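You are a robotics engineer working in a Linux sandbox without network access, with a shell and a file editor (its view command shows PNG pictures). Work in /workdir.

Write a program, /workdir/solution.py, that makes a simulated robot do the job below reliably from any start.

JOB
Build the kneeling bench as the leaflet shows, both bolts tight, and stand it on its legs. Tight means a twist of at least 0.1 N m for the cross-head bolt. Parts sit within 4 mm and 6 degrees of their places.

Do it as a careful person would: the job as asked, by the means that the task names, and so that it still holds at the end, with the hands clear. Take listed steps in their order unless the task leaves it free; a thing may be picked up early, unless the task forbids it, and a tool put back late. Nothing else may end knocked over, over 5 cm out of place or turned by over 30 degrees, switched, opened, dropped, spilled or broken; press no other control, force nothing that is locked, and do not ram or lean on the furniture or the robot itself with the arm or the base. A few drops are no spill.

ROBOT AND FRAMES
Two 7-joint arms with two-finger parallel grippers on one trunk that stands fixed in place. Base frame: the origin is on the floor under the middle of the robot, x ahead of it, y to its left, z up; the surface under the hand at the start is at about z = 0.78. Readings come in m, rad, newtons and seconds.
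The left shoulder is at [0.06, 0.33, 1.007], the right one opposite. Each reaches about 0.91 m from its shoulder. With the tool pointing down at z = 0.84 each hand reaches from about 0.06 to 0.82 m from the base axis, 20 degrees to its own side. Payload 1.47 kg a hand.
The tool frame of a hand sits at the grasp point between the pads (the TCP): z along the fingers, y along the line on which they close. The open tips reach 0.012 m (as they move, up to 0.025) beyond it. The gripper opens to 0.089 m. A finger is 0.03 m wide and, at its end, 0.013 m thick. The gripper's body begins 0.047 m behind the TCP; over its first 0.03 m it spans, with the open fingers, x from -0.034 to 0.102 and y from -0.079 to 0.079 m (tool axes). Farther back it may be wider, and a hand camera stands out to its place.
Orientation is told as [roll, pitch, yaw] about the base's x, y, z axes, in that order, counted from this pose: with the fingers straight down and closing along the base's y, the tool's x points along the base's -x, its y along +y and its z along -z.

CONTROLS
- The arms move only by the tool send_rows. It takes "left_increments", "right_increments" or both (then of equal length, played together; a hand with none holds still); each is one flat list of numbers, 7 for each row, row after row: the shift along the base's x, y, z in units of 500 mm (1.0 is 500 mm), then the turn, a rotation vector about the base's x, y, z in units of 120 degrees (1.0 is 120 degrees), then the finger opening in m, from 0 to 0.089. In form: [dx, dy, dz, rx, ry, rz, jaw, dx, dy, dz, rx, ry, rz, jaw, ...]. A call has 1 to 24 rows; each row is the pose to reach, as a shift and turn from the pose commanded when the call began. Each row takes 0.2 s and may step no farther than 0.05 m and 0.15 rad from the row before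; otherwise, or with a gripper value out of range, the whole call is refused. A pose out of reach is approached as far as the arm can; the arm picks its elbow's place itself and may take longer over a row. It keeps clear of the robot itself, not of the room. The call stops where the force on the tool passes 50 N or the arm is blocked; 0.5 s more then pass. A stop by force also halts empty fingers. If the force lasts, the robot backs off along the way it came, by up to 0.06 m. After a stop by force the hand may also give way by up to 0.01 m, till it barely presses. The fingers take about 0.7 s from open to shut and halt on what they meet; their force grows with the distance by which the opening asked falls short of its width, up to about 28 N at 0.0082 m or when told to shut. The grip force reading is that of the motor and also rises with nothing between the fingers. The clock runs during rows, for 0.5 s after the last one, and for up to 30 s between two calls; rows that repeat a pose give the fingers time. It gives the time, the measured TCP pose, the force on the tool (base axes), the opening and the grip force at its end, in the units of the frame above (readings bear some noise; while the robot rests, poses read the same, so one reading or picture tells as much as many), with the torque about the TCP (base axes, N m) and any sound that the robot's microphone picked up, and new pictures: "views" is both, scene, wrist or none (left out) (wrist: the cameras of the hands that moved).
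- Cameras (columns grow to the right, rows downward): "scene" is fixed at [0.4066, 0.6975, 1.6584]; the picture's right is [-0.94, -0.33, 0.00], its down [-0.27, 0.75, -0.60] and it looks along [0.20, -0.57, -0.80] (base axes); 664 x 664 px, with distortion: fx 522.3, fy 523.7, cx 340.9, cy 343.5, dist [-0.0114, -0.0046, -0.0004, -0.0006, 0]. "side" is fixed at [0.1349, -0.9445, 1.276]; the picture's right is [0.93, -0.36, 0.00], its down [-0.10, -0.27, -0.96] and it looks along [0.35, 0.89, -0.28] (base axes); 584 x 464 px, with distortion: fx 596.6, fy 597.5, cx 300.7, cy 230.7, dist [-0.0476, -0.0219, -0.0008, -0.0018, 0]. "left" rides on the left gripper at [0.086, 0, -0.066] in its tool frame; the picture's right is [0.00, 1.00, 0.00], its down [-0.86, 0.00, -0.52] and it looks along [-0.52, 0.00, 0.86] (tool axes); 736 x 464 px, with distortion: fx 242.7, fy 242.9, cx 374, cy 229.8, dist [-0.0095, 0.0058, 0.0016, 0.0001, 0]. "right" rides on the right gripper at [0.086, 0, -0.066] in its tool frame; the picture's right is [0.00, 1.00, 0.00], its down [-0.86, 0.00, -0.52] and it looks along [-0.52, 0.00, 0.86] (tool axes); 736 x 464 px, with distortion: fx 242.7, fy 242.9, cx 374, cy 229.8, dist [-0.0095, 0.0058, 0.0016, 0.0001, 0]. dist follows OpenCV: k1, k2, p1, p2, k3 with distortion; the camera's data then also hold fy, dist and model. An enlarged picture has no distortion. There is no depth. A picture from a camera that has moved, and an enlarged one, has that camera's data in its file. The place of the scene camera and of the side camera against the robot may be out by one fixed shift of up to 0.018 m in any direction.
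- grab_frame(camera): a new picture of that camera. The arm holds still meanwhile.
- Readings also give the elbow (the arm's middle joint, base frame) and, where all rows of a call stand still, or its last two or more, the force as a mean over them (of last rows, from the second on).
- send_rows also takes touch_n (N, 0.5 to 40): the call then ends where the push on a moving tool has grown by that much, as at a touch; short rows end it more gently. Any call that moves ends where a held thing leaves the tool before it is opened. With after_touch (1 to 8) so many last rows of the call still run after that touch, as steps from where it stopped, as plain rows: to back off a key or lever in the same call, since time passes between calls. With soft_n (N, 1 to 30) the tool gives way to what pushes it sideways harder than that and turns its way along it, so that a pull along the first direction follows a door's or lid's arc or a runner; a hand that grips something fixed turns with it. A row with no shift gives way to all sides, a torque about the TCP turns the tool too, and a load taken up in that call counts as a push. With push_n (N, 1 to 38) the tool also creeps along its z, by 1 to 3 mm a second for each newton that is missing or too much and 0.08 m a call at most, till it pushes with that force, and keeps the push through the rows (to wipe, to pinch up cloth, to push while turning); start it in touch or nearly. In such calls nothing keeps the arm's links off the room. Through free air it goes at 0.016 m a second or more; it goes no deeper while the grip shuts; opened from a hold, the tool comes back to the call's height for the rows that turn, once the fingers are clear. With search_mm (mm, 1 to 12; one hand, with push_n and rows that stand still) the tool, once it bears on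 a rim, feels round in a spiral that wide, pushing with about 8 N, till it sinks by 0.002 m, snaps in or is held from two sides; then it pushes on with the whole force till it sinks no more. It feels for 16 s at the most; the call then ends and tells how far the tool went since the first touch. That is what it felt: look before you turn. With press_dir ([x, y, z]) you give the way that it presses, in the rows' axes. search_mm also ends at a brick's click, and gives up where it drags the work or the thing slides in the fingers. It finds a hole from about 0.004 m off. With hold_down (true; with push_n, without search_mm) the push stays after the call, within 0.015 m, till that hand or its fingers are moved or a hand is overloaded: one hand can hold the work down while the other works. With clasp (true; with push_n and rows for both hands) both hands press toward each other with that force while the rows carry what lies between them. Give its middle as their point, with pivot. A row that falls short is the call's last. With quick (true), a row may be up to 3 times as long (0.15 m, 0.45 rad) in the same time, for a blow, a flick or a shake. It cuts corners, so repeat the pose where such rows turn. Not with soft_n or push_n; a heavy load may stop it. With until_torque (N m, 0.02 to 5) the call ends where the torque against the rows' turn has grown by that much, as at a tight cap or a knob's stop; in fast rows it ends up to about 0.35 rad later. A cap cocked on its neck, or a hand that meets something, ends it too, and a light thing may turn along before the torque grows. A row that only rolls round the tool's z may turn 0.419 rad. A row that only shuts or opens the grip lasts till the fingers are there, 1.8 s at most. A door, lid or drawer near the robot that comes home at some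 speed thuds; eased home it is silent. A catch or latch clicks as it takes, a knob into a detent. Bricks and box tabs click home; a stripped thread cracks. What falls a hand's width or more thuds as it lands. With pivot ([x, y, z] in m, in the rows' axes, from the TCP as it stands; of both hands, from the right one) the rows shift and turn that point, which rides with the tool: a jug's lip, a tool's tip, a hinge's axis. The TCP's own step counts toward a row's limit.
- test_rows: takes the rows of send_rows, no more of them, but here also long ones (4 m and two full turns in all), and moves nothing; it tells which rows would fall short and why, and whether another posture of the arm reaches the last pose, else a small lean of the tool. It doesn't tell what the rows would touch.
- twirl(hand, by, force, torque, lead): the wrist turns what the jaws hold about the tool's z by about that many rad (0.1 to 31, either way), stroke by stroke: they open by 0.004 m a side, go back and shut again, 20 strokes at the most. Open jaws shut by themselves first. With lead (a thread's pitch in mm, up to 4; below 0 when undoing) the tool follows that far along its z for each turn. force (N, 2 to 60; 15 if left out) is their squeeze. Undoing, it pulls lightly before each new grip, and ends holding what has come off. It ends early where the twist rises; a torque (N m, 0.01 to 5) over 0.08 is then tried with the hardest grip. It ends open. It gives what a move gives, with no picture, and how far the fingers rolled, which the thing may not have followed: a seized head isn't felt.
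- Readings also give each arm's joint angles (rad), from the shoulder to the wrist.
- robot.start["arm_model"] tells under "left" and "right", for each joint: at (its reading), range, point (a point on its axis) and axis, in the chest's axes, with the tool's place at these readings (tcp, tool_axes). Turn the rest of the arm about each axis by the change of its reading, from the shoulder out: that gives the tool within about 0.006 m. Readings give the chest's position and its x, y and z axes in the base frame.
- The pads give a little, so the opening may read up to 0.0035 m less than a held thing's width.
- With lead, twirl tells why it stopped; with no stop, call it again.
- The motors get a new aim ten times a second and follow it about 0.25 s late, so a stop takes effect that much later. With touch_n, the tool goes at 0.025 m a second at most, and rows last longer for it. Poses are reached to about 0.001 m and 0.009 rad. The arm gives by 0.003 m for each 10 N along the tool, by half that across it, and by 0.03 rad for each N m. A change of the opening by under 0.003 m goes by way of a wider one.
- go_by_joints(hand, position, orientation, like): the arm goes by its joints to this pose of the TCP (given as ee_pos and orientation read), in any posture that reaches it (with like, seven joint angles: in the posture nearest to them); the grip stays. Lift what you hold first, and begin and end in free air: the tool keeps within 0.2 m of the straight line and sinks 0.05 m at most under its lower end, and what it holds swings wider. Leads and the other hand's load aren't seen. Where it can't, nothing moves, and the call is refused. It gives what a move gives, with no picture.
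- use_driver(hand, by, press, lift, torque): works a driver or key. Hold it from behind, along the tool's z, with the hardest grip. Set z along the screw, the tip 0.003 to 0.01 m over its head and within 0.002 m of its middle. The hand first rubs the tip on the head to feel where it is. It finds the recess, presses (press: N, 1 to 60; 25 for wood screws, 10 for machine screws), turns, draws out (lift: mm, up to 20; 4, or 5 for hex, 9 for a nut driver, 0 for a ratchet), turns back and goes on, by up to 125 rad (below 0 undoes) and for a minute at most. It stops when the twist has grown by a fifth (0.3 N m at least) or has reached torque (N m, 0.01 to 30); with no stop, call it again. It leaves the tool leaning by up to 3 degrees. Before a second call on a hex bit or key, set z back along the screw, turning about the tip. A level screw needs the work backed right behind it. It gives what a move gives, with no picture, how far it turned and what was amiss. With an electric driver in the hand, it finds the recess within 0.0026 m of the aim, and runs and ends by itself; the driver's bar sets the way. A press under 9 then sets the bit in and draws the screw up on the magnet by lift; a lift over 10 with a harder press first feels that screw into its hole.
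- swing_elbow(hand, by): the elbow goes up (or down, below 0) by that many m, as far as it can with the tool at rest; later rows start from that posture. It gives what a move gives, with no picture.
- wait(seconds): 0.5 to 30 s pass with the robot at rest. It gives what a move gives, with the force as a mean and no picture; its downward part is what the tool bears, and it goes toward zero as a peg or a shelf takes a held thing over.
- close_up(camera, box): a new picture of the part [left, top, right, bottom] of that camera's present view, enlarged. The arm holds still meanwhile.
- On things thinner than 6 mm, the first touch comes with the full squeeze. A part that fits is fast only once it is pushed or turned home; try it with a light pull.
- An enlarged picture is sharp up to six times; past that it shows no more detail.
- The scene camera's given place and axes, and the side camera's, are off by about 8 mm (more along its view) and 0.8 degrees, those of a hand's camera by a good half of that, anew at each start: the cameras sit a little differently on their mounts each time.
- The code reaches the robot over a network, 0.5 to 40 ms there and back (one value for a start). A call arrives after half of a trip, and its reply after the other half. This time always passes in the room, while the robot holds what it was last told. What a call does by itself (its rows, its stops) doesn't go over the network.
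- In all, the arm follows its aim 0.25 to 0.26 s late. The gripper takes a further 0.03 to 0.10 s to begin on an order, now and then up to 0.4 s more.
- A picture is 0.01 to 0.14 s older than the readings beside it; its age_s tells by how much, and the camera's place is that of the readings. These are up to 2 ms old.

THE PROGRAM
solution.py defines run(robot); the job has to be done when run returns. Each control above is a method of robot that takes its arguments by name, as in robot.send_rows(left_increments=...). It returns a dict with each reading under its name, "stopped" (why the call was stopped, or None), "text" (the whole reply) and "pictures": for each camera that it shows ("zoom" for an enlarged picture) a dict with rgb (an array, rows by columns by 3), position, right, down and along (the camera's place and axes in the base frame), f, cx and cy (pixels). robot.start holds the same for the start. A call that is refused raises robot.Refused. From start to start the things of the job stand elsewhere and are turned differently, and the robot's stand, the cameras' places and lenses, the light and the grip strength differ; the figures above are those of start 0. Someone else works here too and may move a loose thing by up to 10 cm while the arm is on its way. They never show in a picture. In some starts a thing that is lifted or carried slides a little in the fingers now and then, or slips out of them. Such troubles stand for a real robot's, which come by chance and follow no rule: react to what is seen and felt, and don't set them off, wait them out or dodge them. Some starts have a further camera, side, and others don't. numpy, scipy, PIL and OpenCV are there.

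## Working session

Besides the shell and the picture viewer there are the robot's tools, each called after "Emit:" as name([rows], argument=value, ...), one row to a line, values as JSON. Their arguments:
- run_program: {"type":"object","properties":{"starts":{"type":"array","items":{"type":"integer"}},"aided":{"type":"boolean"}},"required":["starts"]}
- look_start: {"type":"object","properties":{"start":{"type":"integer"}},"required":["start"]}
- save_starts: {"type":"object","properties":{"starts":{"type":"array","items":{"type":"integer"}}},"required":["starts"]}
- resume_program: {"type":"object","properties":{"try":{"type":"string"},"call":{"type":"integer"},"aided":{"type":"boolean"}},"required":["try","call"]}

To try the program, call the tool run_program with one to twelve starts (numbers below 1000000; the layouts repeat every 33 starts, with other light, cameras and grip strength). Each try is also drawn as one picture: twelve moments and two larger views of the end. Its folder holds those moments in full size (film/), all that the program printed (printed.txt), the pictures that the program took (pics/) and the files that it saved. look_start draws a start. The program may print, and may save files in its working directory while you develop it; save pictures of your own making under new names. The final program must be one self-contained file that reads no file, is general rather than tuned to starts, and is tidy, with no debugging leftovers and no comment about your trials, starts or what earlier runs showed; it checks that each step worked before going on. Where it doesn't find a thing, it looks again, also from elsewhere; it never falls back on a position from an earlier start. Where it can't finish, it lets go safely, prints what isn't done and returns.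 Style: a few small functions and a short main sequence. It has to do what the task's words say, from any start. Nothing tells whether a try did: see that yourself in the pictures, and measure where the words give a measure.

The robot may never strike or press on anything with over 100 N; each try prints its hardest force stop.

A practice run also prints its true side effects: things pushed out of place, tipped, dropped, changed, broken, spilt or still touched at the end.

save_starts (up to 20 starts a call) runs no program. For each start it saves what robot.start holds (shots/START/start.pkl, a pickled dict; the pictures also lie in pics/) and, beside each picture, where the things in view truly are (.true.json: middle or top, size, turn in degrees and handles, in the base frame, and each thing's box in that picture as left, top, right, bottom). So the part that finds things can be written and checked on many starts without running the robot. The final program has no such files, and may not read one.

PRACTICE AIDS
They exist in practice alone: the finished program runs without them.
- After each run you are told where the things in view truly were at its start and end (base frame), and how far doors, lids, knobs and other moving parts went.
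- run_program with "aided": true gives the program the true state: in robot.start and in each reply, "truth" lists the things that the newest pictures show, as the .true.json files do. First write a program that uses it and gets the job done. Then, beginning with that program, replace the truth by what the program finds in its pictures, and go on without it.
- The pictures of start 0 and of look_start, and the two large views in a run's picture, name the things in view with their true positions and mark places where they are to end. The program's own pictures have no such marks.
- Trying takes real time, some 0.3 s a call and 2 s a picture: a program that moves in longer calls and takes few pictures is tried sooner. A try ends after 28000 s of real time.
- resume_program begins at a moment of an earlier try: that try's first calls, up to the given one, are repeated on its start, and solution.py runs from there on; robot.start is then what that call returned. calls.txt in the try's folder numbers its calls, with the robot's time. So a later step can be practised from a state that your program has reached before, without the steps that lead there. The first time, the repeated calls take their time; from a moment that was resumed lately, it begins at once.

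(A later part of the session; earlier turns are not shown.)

Emit:
run_program(starts=[6,18,19,3,33,34,35,37,38,40], aided=true)

```text
start 6: the program ran to its end; ended at 635 s after 439 calls; force stops 0; side effects: none; picture: runs/035_start6/film.png
truly, at the start (base frame, m): bench seat middle [0.366, 0.062, 0.79], turned -93.0 degrees; bench leg middle [0.576, 0.197, 0.881], turned -85.0 degrees; bench leg middle [0.582, 0.127, 0.881], turned 95.0 degrees; locking bar middle [0.634, 0.339, 0.789], turned 1.0 degrees; cross-head bolt middle [0.508, 0.0, 0.799], turned 33.0 degrees; cross-head bolt middle [0.651, 0.294, 0.799], turned 29.0 degrees; electric cross screwdriver middle [0.36, 0.415, 0.939], turned 1.0 degrees; cross screwdriver middle [0.443, 0.417, 0.881], turned 1.0 degrees; way bar (green end pushed in: it drives in; red: o middle [0.36, 0.411, 0.888], slid to 0.005 (shut -0.005, open 0.005); electric cross screwdriver shaft middle [0.359, 0.416, 0.835], turned to 0.0 degrees (shut 0.0, open 360.0); tool block middle [0.402, 0.417, 0.815], turned 1.0 degrees; leg holder middle [0.581, 0.137, 0.795], turned -85.0 degrees
truly, at the end (base frame, m): bench seat middle [0.364, 0.062, 0.79], turned -93.0 degrees; bench leg middle [0.372, 0.222, 0.875], turned -93.0 degrees; bench leg middle [0.356, -0.098, 0.875], turned -93.0 degrees; locking bar middle [0.364, 0.062, 0.819], turned 87.0 degrees; cross-head bolt middle [0.36, -0.023, 0.813], turned 8.0 degrees; cross-head bolt middle [0.368, 0.147, 0.812], turned -6.0 degrees; leg holder middle [0.581, 0.137, 0.795], turned -85.0 degrees; flaxseed eye pillow middle [0.576, -0.375, 0.792]; way bar (green end pushed in: it drives in; red: o middle [0.358, 0.411, 0.888],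 slid to 0.005 (shut -0.005, open 0.005); electric cross screwdriver middle [0.357, 0.415, 0.939], turned 1.0 degrees; electric cross screwdriver shaft middle [0.359, 0.416, 0.835], turned to -7287.5 degrees (shut 0.0, open 360.0); cross screwdriver middle [0.443, 0.417, 0.881], turned 1.0 degrees
truly, parts that move: way bar (green end pushed in: it drives in; red: o slides from -5 (shut) to 5 (open) mm: 5 at the start, 5 to 5 on the way, 5 at the end; electric cross screwdriver shaft turns from 0 (shut) to 360 (open) degrees: 0 at the start, -7287.5 to 0 on the way, -7287.5 at the end; left prop table drawer slides from 0 (shut) to 705 (open) mm: 0 at the start, 0 to 0 on the way, 0 at the end
twist hand/bolt/Nm 0.0105 2/0/0.06 5/0/-0.01 7/0/0.01 9/0/0.02 11/0/0.00 14/0/0.07 16/0/0.05
FAIL AttributeError("'NoneType' object has no attribute 'jaw' and no __dict__ for setting new attributes") ['<lambda>', 'measure_twist']
sim 635 real 1490

start 18: the program ran to its end; ended at 578 s after 399 calls; force stops 0; side effects: none; picture: runs/035_start18/film.png
truly, at the start (base frame, m): bench seat middle [0.399, -0.062, 0.79], turned -84.0 degrees; bench leg middle [0.61, 0.078, 0.881], turned -94.0 degrees; bench leg middle [0.605, 0.008, 0.881], turned 86.0 degrees; locking bar middle [0.584, 0.247, 0.789], turned 2.0 degrees; cross-head bolt middle [0.564, -0.108, 0.799], turned 55.0 degrees; cross-head bolt middle [0.566, 0.14, 0.799], turned -66.0 degrees; electric cross screwdriver middle [0.367, 0.344, 0.939], turned 20.0 degrees; flaxseed eye pillow middle [0.576, -0.475, 0.792]; way bar (green end pushed in: it drives in; red: o middle [0.368, 0.34, 0.888], slid to 0.005 (shut -0.005, open 0.005); cross screwdriver middle [0.445, 0.374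, 0.881], turned 20.0 degrees; rolled green yoga mat middle [0.825, -0.238, 0.841]; cork yoga block middle [0.77, -0.5, 0.818], turned -2.0 degrees; electric cross screwdriver shaft middle [0.366, 0.345, 0.835], turned to 0.0 degrees (shut 0.0, open 360.0); leg holder middle [0.606, 0.018, 0.795], turned -94.0 degrees; tool block middle [0.406, 0.36, 0.815], turned 20.0 degrees
truly, at the end (base frame, m): bench seat middle [0.398, -0.062, 0.79], turned -83.0 degrees; bench leg middle [0.417, -0.221, 0.875], turned -83.0 degrees; bench leg middle [0.38, 0.097, 0.875], turned -83.0 degrees; locking bar middle [0.399, -0.062, 0.819], turned 97.0 degrees; cross-head bolt middle [0.408, -0.146, 0.813], turned -87.0 degrees; electric cross screwdriver middle [0.364, 0.342, 0.939], turned 21.0 degrees; way bar (green end pushed in: it drives in; red: o middle [0.366, 0.339, 0.888], slid to 0.005 (shut -0.005, open 0.005); cross screwdriver middle [0.444, 0.373, 0.881], turned 20.0 degrees; electric cross screwdriver shaft middle [0.366, 0.344, 0.835], turned to -6778.0 degrees (shut 0.0, open 360.0); tool block middle [0.406, 0.359, 0.815], turned 20.0 degrees
truly, parts that move: way bar (green end pushed in: it drives in; red: o slides from -5 (shut) to 5 (open) mm: 5 at the start, 5 to 5 on the way, 5 at the end; electric cross screwdriver shaft turns from 0 (shut) to 360 (open) degrees: 0 at the start, -6778 to 0 on the way, -6778 at the end; right prop table drawer slides from 0 (shut) to 705 (open) mm: 0 at the start, 0 to 0 on the way, 0 at the end
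FAIL AttributeError("'NoneType' object has no attribute 'jaw' and no __dict__ for setting new attributes") ['<lambda>', 'measure_twist']
sim 578 real 1415

start 19: the program ran to its end; ended at 680 s after 313 calls; force stops 0; side effects: none; picture: runs/035_start19/film.png
truly, at the start (base frame, m): bench seat middle [0.461, -0.333, 0.79], turned -138.0 degrees; bench leg middle [0.702, -0.371, 0.881], turned -134.0 degrees; bench leg middle [0.653, -0.421, 0.881], turned 46.0 degrees; locking bar middle [0.776, -0.216, 0.789], turned -42.0 degrees; cross-head bolt middle [0.719, -0.24, 0.799], turned 141.0 degrees; cross-head bolt middle [0.692, -0.261, 0.799], turned 35.0 degrees
truly, at the end (base frame, m): bench seat middle [0.509, -0.296, 0.79], turned -139.0 degrees; bench leg middle [0.389, -0.401, 0.875], turned -139.0 degrees; bench leg middle [0.63, -0.191, 0.875], turned -139.0 degrees; locking bar middle [0.232, -0.515, 0.8], turned 40.0 degrees; cross-head bolt middle [0.719, -0.24, 0.799], turned 141.0 degrees; cross-head bolt middle [0.692, -0.261, 0.799], turned 35.0 degrees
truly, parts that move: way bar (green end pushed in: it drives in; red: o slides from -5 (shut) to 5 (open) mm: 5 at the start, 5 to 5 on the way, 5 at the end; electric cross screwdriver shaft turns from 0 (shut) to 360 (open) degrees: 0 at the start, 0 to 0 on the way, 0 at the end; left prop table drawer slides from 0 (shut) to 705 (open) mm: 0 at the start, 0 to 0 on the way, 0 at the end
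#17 seat seat moved 5.6 err [-4.7  4.   0. ] yaw 40.1/-138.0 tilt 0.0/0 q [0.6]
#22 locate seat moved 62.6 err [0.5 0.  0. ] yaw 40.8/-139.0 tilt 0.0/0 q [0.19, 0.19, 0.21, 0.21, 
#25 locate locking bar moved 216.9 err [112.1 248.9 -11. ] yaw 45.0/40.0 tilt 0.0/4 q [0.28, 0.19, 
#26 inspect locking bar moved 275.9 err [112.1 248.9 -11. ] yaw 45.0/40.0 tilt 0.0/4 q [0.46]
Trouble with fitting the locking bar: the locking bar is not to be seen
#27 locate locking bar moved 10.0 err [118.6 256.5 -11. ] yaw 44.8/40.0 tilt 0.0/4 q [0.18, 0.2, 0.
Trouble with fitting the locking bar: the locking bar is not to be seen
#28 locate locking bar moved 5.6 err [122.6 260.4 -11. ] yaw 44.8/40.0 tilt 0.0/4 q [0.18, 0.2, 0.2
Trouble with fitting the locking bar: the locking bar is not to be seen
#29 locate locking bar moved 4.8 err [125.8 264.  -11. ] yaw 44.8/40.0 tilt 0.0/4 q [0.18, 0.2, 0.1
Trouble with fitting the locking bar: the locking bar is not to be seen
FAIL Abort() ['print_']
sim 680 real 1689

start 3: the program ran to its end; ended at 577 s after 404 calls; force stops 0; side effects: none; picture: runs/035_start3/film.png
truly, at the start (base frame, m): bench seat middle [0.392, 0.019, 0.79], turned 92.0 degrees; bench leg middle [0.587, 0.192, 0.881], turned -93.0 degrees; bench leg middle [0.584, 0.122, 0.881], turned 87.0 degrees; locking bar middle [0.615, 0.284, 0.789], turned -2.0 degrees; cross-head bolt middle [0.72, 0.086, 0.799], turned 125.0 degrees; cross-head bolt middle [0.722, 0.387, 0.799], turned 30.0 degrees; electric cross screwdriver middle [0.432, 0.449, 0.939], turned -20.0 degrees; way bar (green end pushed in: it drives in; red: o middle [0.43, 0.445, 0.888], slid to 0.005 (shut -0.005, open 0.005); cross screwdriver middle [0.51, 0.421, 0.881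], turned -20.0 degrees; electric cross screwdriver shaft middle [0.432, 0.45, 0.835], turned to 0.0 degrees (shut 0.0, open 360.0); tool block middle [0.472, 0.435, 0.815], turned -20.0 degrees
truly, at the end (base frame, m): bench seat middle [0.388, 0.019, 0.79], turned 92.0 degrees; bench leg middle [0.383, 0.179, 0.875], turned -88.0 degrees; bench leg middle [0.394, -0.141, 0.875], turned -88.0 degrees; locking bar middle [0.388, 0.019, 0.819], turned 92.0 degrees; cross-head bolt middle [0.391, -0.066, 0.813], turned 158.0 degrees; cross-head bolt middle [0.385, 0.104, 0.812], turned 33.0 degrees; electric cross screwdriver middle [0.434, 0.449, 0.939], turned -23.0 degrees; way bar (green end pushed in: it drives in; red: o middle [0.431, 0.445, 0.888], slid to 0.005 (shut -0.005, open 0.005); cross screwdriver middle [0.51, 0.42, 0.881], turned -20.0 degrees; electric cross screwdriver shaft middle [0.433, 0.449, 0.835], turned to -6745.9 degrees (shut 0.0, open 360.0); tool block middle [0.472, 0.435, 0.815], turned -20.0 degrees; leg holder middle [0.584, 0.132, 0.795], turned -92.0 degrees
truly, parts that move: way bar (green end pushed in: it drives in; red: o slides from -5 (shut) to 5 (open) mm: 5 at the start, 5 to 5 on the way, 5 at the end; electric cross screwdriver shaft turns from 0 (shut) to 360 (open) degrees: 0 at the start, -6745.9 to 0 on the way, -6745.9 at the end; left prop table drawer slides from 0 (shut) to 705 (open) mm: 0 at the start, 0 to 0 on the way, 0 at the end; right prop table drawer slides from 0 (shut) to 705 (open) mm: 0 at the start, 0 to 0 on the way, 0 at the end
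FAIL AttributeError("'NoneType' object has no attribute 'jaw' and no __dict__ for setting new attributes") ['<lambda>', 'measure_twist']
sim 577 real 1422

start 33: the program ran to its end; ended at 603 s after 423 calls; force stops 0; side effects: none; picture: runs/035_start33/film.png
truly, at the start (base frame, m): bench seat middle [0.45, 0.1, 0.79], turned -91.0 degrees; bench leg middle [0.668, 0.158, 0.881], turned -73.0 degrees; bench leg middle [0.689, 0.091, 0.881], turned 107.0 degrees; locking bar middle [0.622, 0.421, 0.789], turned -1.0 degrees; cross-head bolt middle [0.708, 0.304, 0.799], turned -24.0 degrees; cross-head bolt middle [0.628, 0.343, 0.799], turned -42.0 degrees; electric cross screwdriver middle [0.438, 0.501, 0.939], turned 11.0 degrees; way bar (green end pushed in: it drives in; red: o middle [0.439, 0.496, 0.888], slid to 0.005 (shut -0.005, open 0.005); cross screwdriver middle [0.52, 0.518, 0.881], turned 11.0 degrees; electric cross screwdriver shaft middle [0.438, 0.502, 0.835], turned to 0.0 degrees (shut 0.0, open 360.0); tool block middle [0.48, 0.51, 0.815], turned 11.0 degrees; leg holder middle [0.686, 0.101, 0.795], turned -73.0 degrees
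truly, at the end (base frame, m): bench seat middle [0.449, 0.099, 0.79], turned -91.0 degrees; bench leg middle [0.447, -0.061, 0.875], turned -91.0 degrees; bench leg middle [0.451, 0.259, 0.875], turned -91.0 degrees; locking bar middle [0.449, 0.098, 0.819], turned 89.0 degrees; cross-head bolt middle [0.45, 0.184, 0.812], turned -57.0 degrees; cross-head bolt middle [0.448, 0.014, 0.813], turned -9.0 degrees; electric cross screwdriver middle [0.436, 0.499, 0.939], turned 11.0 degrees; way bar (green end pushed in: it drives in; red: o middle [0.438, 0.494, 0.888], slid to 0.005 (shut -0.005, open 0.005); cross screwdriver middle [0.52, 0.517, 0.881], turned 12.0 degrees; electric cross screwdriver shaft middle [0.438, 0.499, 0.835], turned to -9086.0 degrees (shut 0.0, open 360.0); tool block middle [0.48, 0.508, 0.815], turned 12.0 degrees
truly, parts that move: way bar (green end pushed in: it drives in; red: o slides from -5 (shut) to 5 (open) mm: 5 at the start, 5 to 5 on the way, 5 at the end; electric cross screwdriver shaft turns from 0 (shut) to 360 (open) degrees: 0 at the start, -9086.1 to 0.2 on the way, -9086 at the end; left prop table drawer slides from 0 (shut) to 705 (open) mm: 0 at the start, 0 to 0 on the way, 0 at the end; right prop table drawer slides from 0 (shut) to 705 (open) mm: 0 at the start, 0 to 0 on the way, 0 at the end
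FAIL AttributeError("'NoneType' object has no attribute 'jaw' and no __dict__ for setting new attributes") ['<lambda>', 'measure_twist']
sim 603 real 1462

start 34: the program ran to its end; ended at 481 s after 277 calls; force stops 0; side effects: none; picture: runs/035_start34/film.png
truly, at the start (base frame, m): bench seat middle [0.308, -0.177, 0.79], turned -88.0 degrees; bench leg middle [0.516, -0.075, 0.881], turned -91.0 degrees; bench leg middle [0.515, -0.145, 0.881], turned 89.0 degrees; locking bar middle [0.596, 0.088, 0.789], turned -3.0 degrees; cross-head bolt middle [0.438, -0.012, 0.799], turned -157.0 degrees; cross-head bolt middle [0.482, -0.262, 0.799], turned 70.0 degrees; electric cross screwdriver middle [0.352, 0.173, 0.939], turned 0.0 degrees; cross screwdriver middle [0.435, 0.175, 0.881], turned 0.0 degrees; way bar (green end pushed in: it drives in; red: o middle [0.352, 0.169, 0.888], slid to 0.005 (shut -0.005, open 0.005); electric cross screwdriver shaft middle [0.352, 0.174, 0.835], turned to 0.0 degrees (shut 0.0, open 360.0); tool block middle [0.394, 0.174, 0.815], turned 0.0 degrees; leg holder middle [0.515, -0.135, 0.795], turned -91.0 degrees
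truly, at the end (base frame, m): bench seat middle [0.307, -0.177, 0.79], turned -88.0 degrees; bench leg middle [0.312, -0.337, 0.875], turned -88.0 degrees; bench leg middle [0.301, -0.017, 0.875], turned -88.0 degrees; locking bar middle [0.307, -0.178, 0.819], turned 92.0 degrees; cross-head bolt middle [0.438, -0.012, 0.799], turned -157.0 degrees; cross-head bolt middle [0.482, -0.262, 0.799], turned 70.0 degrees; electric cross screwdriver middle [0.352, 0.173, 0.939], turned 0.0 degrees; flaxseed eye pillow middle [0.526, -0.625, 0.792]
truly, parts that move: way bar (green end pushed in: it drives in; red: o slides from -5 (shut) to 5 (open) mm: 5 at the start, 5 to 5 on the way, 5 at the end; electric cross screwdriver shaft turns from 0 (shut) to 360 (open) degrees: 0 at the start, 0 to 0 on the way, 0 at the end; right prop table drawer slides from 0 (shut) to 705 (open) mm: 0 at the start, 0 to 0 on the way, 0 at the end
Trouble with fitting the locking bar: the left arm stopped: stopped in row 8 (left hand): the held thing left the tool; the comman
#17 locate locking bar moved 104.5 err [0.2 0.6 0. ] yaw 0.0/0.0 tilt 0.0/0 q [0.21, 0.19, 0.25, 0.
Trouble with putting the bolts in: the left arm stopped: stopped in row 21 (left hand): the arm was blocked (forearm on something 
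Trouble with putting the bolts in: the left arm stopped: stopped in row 3 (left hand): the arm was blocked (forearm on something o
Trouble with putting the bolts in: the left arm stopped: stopped in row 3 (left hand): the arm was blocked (forearm on something o
FAIL Abort() ['print_']
sim 481 real 1131

start 35: the program ran to its end; ended at 596 s after 403 calls; force stops 0; side effects: none; picture: runs/035_start35/film.png
truly, at the start (base frame, m): bench seat middle [0.325, 0.024, 0.79], turned -91.0 degrees; bench leg middle [0.51, 0.112, 0.881], turned -84.0 degrees; bench leg middle [0.517, 0.042, 0.881], turned 96.0 degrees; locking bar middle [0.542, 0.278, 0.789], turned -1.0 degrees; cross-head bolt middle [0.568, 0.203, 0.799], turned -15.0 degrees; cross-head bolt middle [0.636, -0.011, 0.799], turned -46.0 degrees; electric cross screwdriver middle [0.364, 0.414, 0.939], turned -23.0 degrees; cross screwdriver middle [0.442, 0.383, 0.881], turned -22.0 degrees; way bar (green end pushed in: it drives in; red: o middle [0.362, 0.41, 0.888], slid to 0.005 (shut -0.005, open 0.005); electric cross screwdriver shaft middle [0.364, 0.415, 0.835], turned to 0.0 degrees (shut 0.0, open 360.0); tool block middle [0.403, 0.399, 0.815], turned -22.0 degrees; leg holder middle [0.516, 0.052, 0.795], turned -84.0 degrees
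truly, at the end (base frame, m): bench seat middle [0.323, 0.024, 0.79], turned -91.0 degrees; bench leg middle [0.325, 0.184, 0.875], turned -90.0 degrees; bench leg middle [0.322, -0.136, 0.875], turned -90.0 degrees; locking bar middle [0.324, 0.024, 0.819], turned 89.0 degrees; cross-head bolt middle [0.324, 0.109, 0.812], turned -52.0 degrees; cross-head bolt middle [0.323, -0.061, 0.813], turned 10.0 degrees; electric cross screwdriver middle [0.36, 0.414, 0.939], turned -23.0 degrees; way bar (green end pushed in: it drives in; red: o middle [0.36, 0.41, 0.888], slid to 0.005 (shut -0.005, open 0.005); cross screwdriver middle [0.441, 0.383, 0.881], turned -22.0 degrees; electric cross screwdriver shaft middle [0.363, 0.414, 0.835], turned to -11278.6 degrees (shut 0.0, open 360.0); tool block middle [0.403, 0.398, 0.815], turned -22.0 degrees; flaxseed eye pillow middle [0.526, -0.425, 0.792]
truly, parts that move: way bar (green end pushed in: it drives in; red: o slides from -5 (shut) to 5 (open) mm: 5 at the start, 5 to 5 on the way, 5 at the end; electric cross screwdriver shaft turns from 0 (shut) to 360 (open) degrees: 0 at the start, -11278.6 to 0.2 on the way, -11278.6 at the end; left prop table drawer slides from 0 (shut) to 705 (open) mm: 0 at the start, 0 to 0 on the way, 0 at the end
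FAIL AttributeError("'NoneType' object has no attribute 'jaw' and no __dict__ for setting new attributes") ['<lambda>', 'measure_twist']
sim 596 real 1425

start 37: the program ran to its end; ended at 578 s after 398 calls; force stops 0; side effects: none; picture: runs/035_start37/film.png
truly, at the start (base frame, m): bench seat middle [0.517, 0.071, 0.79], turned -95.0 degrees; bench leg middle [0.724, 0.189, 0.881], turned -92.0 degrees; bench leg middle [0.721, 0.119, 0.881], turned 88.0 degrees; locking bar middle [0.726, 0.331, 0.789], turned 1.0 degrees; cross-head bolt middle [0.72, 0.252, 0.799], turned -97.0 degrees; cross-head bolt middle [0.689, -0.018, 0.799], turned 158.0 degrees; electric cross screwdriver middle [0.569, 0.432, 0.939], turned -7.0 degrees; way bar (green end pushed in: it drives in; red: o middle [0.568, 0.427, 0.888], slid to 0.005 (shut -0.005, open 0.005); cross screwdriver middle [0.652, 0.423, 0.881], turned -7.0 degrees; electric cross screwdriver shaft middle [0.569, 0.433, 0.835], turned to 0.0 degrees (shut 0.0, open 360.0); tool block middle [0.611, 0.428, 0.815], turned -7.0 degrees
truly, at the end (base frame, m): bench seat middle [0.515, 0.073, 0.79], turned -94.0 degrees; bench leg middle [0.527, 0.232, 0.875], turned -94.0 degrees; bench leg middle [0.502, -0.086, 0.875], turned -95.0 degrees; locking bar middle [0.515, 0.073, 0.819], turned 86.0 degrees; cross-head bolt middle [0.508, -0.012, 0.813], turned -85.0 degrees; electric cross screwdriver middle [0.567, 0.432, 0.939], turned -8.0 degrees; way bar (green end pushed in: it drives in; red: o middle [0.567, 0.428, 0.888], slid to 0.005 (shut -0.005, open 0.005); cross screwdriver middle [0.652, 0.423, 0.881], turned -7.0 degrees; electric cross screwdriver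 shaft middle [0.569, 0.433, 0.835], turned to -7732.4 degrees (shut 0.0, open 360.0); tool block middle [0.611, 0.428, 0.815], turned -7.0 degrees; leg holder middle [0.722, 0.129, 0.795], turned -92.0 degrees
truly, parts that move: way bar (green end pushed in: it drives in; red: o slides from -5 (shut) to 5 (open) mm: 5 at the start, 5 to 5 on the way, 5 at the end; electric cross screwdriver shaft turns from 0 (shut) to 360 (open) degrees: 0 at the start, -7732.6 to 0 on the way, -7732.4 at the end; left prop table drawer slides from 0 (shut) to 705 (open) mm: 0 at the start, 0 to 0 on the way, 0 at the end
FAIL AttributeError("'NoneType' object has no attribute 'jaw' and no __dict__ for setting new attributes") ['<lambda>', 'measure_twist']
sim 578 real 1469

start 38: the program ran to its end; ended at 779 s after 592 calls; force stops 0; side effects: kb tools power is still touched; picture: runs/035_start38/film.png
truly, at the start (base frame, m): bench seat middle [0.368, 0.051, 0.79], turned -90.0 degrees; bench leg middle [0.595, 0.137, 0.881], turned -87.0 degrees; bench leg middle [0.599, 0.067, 0.881], turned 93.0 degrees; locking bar middle [0.678, 0.356, 0.789], turned 34.0 degrees; cross-head bolt middle [0.474, 0.227, 0.799], turned 85.0 degrees; cross-head bolt middle [0.598, -0.045, 0.799], turned 46.0 degrees; electric cross screwdriver middle [0.337, 0.349, 0.939], turned 43.0 degrees; cross screwdriver middle [0.423, 0.354, 0.881], turned 2.0 degrees; way bar (green end pushed in: it drives in; red: o middle [0.34, 0.346, 0.888], slid to 0.005 (shut -0.005, open 0.005); electric cross screwdriver shaft middle [0.337, 0.35, 0.835], turned to 0.6 degrees (shut 0.0, open 360.0); tool block middle [0.379, 0.352, 0.815], turned 2.0 degrees; flaxseed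 eye pillow middle [0.576, -0.425, 0.792]; cork yoga block middle [0.77, -0.45, 0.818], turned -2.0 degrees; rolled green yoga mat middle [0.825, -0.188, 0.841]; leg holder middle [0.598, 0.077, 0.795], turned -87.0 degrees
truly, at the end (base frame, m): bench seat middle [0.369, 0.053, 0.79], turned -90.0 degrees; bench leg middle [0.37, 0.213, 0.875], turned -90.0 degrees; bench leg middle [0.369, -0.107, 0.875], turned -90.0 degrees; locking bar middle [0.37, 0.053, 0.819], turned 90.0 degrees; cross-head bolt middle [0.369, -0.032, 0.813], turned -141.0 degrees; cross-head bolt middle [0.369, 0.138, 0.812], turned 96.0 degrees; electric cross screwdriver middle [0.34, 0.35, 1.004], turned 2.0 degrees; way bar (green end pushed in: it drives in; red: o middle [0.34, 0.344, 0.954], slid to 0.005 (shut -0.005, open 0.005); electric cross screwdriver shaft middle [0.34, 0.349, 0.9], turned to -10177.3 degrees (shut 0.0, open 360.0); cross screwdriver middle [0.42, 0.354, 0.881], turned 2.0 degrees; tool block middle [0.379, 0.352, 0.815], turned 2.0 degrees; leg holder middle [0.598, 0.077, 0.795], turned -87.0 degrees
truly, parts that move: way bar (green end pushed in: it drives in; red: o slides from -5 (shut) to 5 (open) mm: 5 at the start, 5 to 5 on the way, 5 at the end; electric cross screwdriver shaft turns from 0 (shut) to 360 (open) degrees: 0.6 at the start, -10177.4 to 0.6 on the way, -10177.3 at the end; left prop table drawer slides from 0 (shut) to 705 (open) mm: 0 at the start, 0 to 0 on the way, 0 at the end
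#2 survey electric driver moved 0.0 err [ 3. -3.  0.] yaw 2.1/43.0 tilt 0.0/1 q [0.45, 0.42, 0.27,
Trouble with fitting the locking bar: the fingers did not close on the locking bar
#18 locate locking bar moved 67.6 err [ 0.6 -0.   0. ] yaw 38.4/39.0 tilt 0.0/0 q [0.17, 0.21, 0.2,
#45 locate electric driver moved 2.0 err [0.2 0.  0.3] yaw 41.7/43.0 tilt 0.9/1 q [0.25, 0.21, 0.19
Trouble with tightening the bolts: the electric driver does not go in
Trouble with tightening the bolts: the electric driver does not go in
Trouble with tightening the bolts: the electric driver does not go in
FAIL Abort() ['print_']
sim 779 real 1904

start 40: the program ran to its end; ended at 779 s after 430 calls; force stops 0; side effects: none; picture: runs/035_start40/film.png
truly, at the start (base frame, m): bench seat middle [0.449, 0.094, 0.79], turned -91.0 degrees; bench leg middle [0.682, 0.287, 0.881], turned -101.0 degrees; bench leg middle [0.668, 0.218, 0.881], turned 79.0 degrees; locking bar middle [0.71, 0.379, 0.789], turned -2.0 degrees; cross-head bolt middle [0.592, 0.025, 0.799], turned -154.0 degrees; cross-head bolt middle [0.78, 0.09, 0.799], turned 158.0 degrees; electric cross screwdriver middle [0.546, 0.469, 0.939], turned 15.0 degrees; way bar (green end pushed in: it drives in; red: o middle [0.547, 0.464, 0.888], slid to 0.005 (shut -0.005, open 0.005); electric cross screwdriver shaft middle [0.546, 0.47, 0.835], turned to 0.0 degrees (shut 0.0, open 360.0); cross screwdriver middle [0.627, 0.491, 0.881], turned 15.0 degrees; tool block middle [0.587, 0.481, 0.815], turned 15.0 degrees
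truly, at the end (base frame, m): bench seat middle [0.448, 0.115, 0.79], turned -91.0 degrees; bench leg middle [0.452, 0.275, 0.875], turned -91.0 degrees; bench leg middle [0.444, -0.045, 0.875], turned -91.0 degrees; locking bar middle [0.445, 0.075, 0.815], turned 89.0 degrees; cross-head bolt middle [0.592, 0.025, 0.799], turned -154.0 degrees; cross-head bolt middle [0.78, 0.09, 0.799], turned 158.0 degrees; electric cross screwdriver middle [0.546, 0.469, 0.939], turned 15.0 degrees; way bar (green end pushed in: it drives in; red: o middle [0.547, 0.464, 0.888], slid to 0.005 (shut -0.005, open 0.005); electric cross screwdriver shaft middle [0.546, 0.47, 0.835], turned to 0.0 degrees (shut 0.0, open 360.0); cross screwdriver middle [0.627, 0.491, 0.881], turned 15.0 degrees
truly, parts that move: way bar (green end pushed in: it drives in; red: o slides from -5 (shut) to 5 (open) mm: 5 at the start, 5 to 5 on the way, 5 at the end; electric cross screwdriver shaft turns from 0 (shut) to 360 (open) degrees: 0 at the start, 0 to 0 on the way, 0 at the end; left prop table drawer slides from 0 (shut) to 705 (open) mm: 0 at the start, 0 to 0 on the way, 0 at the end; right prop table drawer slides from 0 (shut) to 705 (open) mm: 0 at the start, 0 to 0 on the way, 0 at the end
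#23 held locking bar moved 4.5 err [-0.1 -3.   9.3] yaw 88.9/89.0 tilt 2.1/2 q [0.51, 0.64]
#27 inspect locking bar moved 6.4 err [ 0.4 -1.3  4. ] yaw 88.6/89.0 tilt 0.0/2 q [0.8]
Trouble with fitting the locking bar: the locking bar does not go in
#28 locate locking bar moved 141.4 err [-111.9   79.1  -26. ] yaw 90.4/89.0 tilt 0.0/2 q [0.21, 0.1
Trouble with fitting the locking bar: the locking bar is not to be seen
#29 locate locking bar moved 129.7 err [-112.5  208.8  -26. ] yaw 90.3/89.0 tilt 0.0/2 q [0.24, 0.2
Trouble with fitting the locking bar: the locking bar is not to be seen
#30 locate locking bar moved 29.7 err [-112.8  238.5  -26. ] yaw 90.1/89.0 tilt 0.0/2 q [0.24, 0.23
Trouble with fitting the locking bar: the locking bar is not to be seen
FAIL Abort() ['print_']
sim 779 real 1785
```

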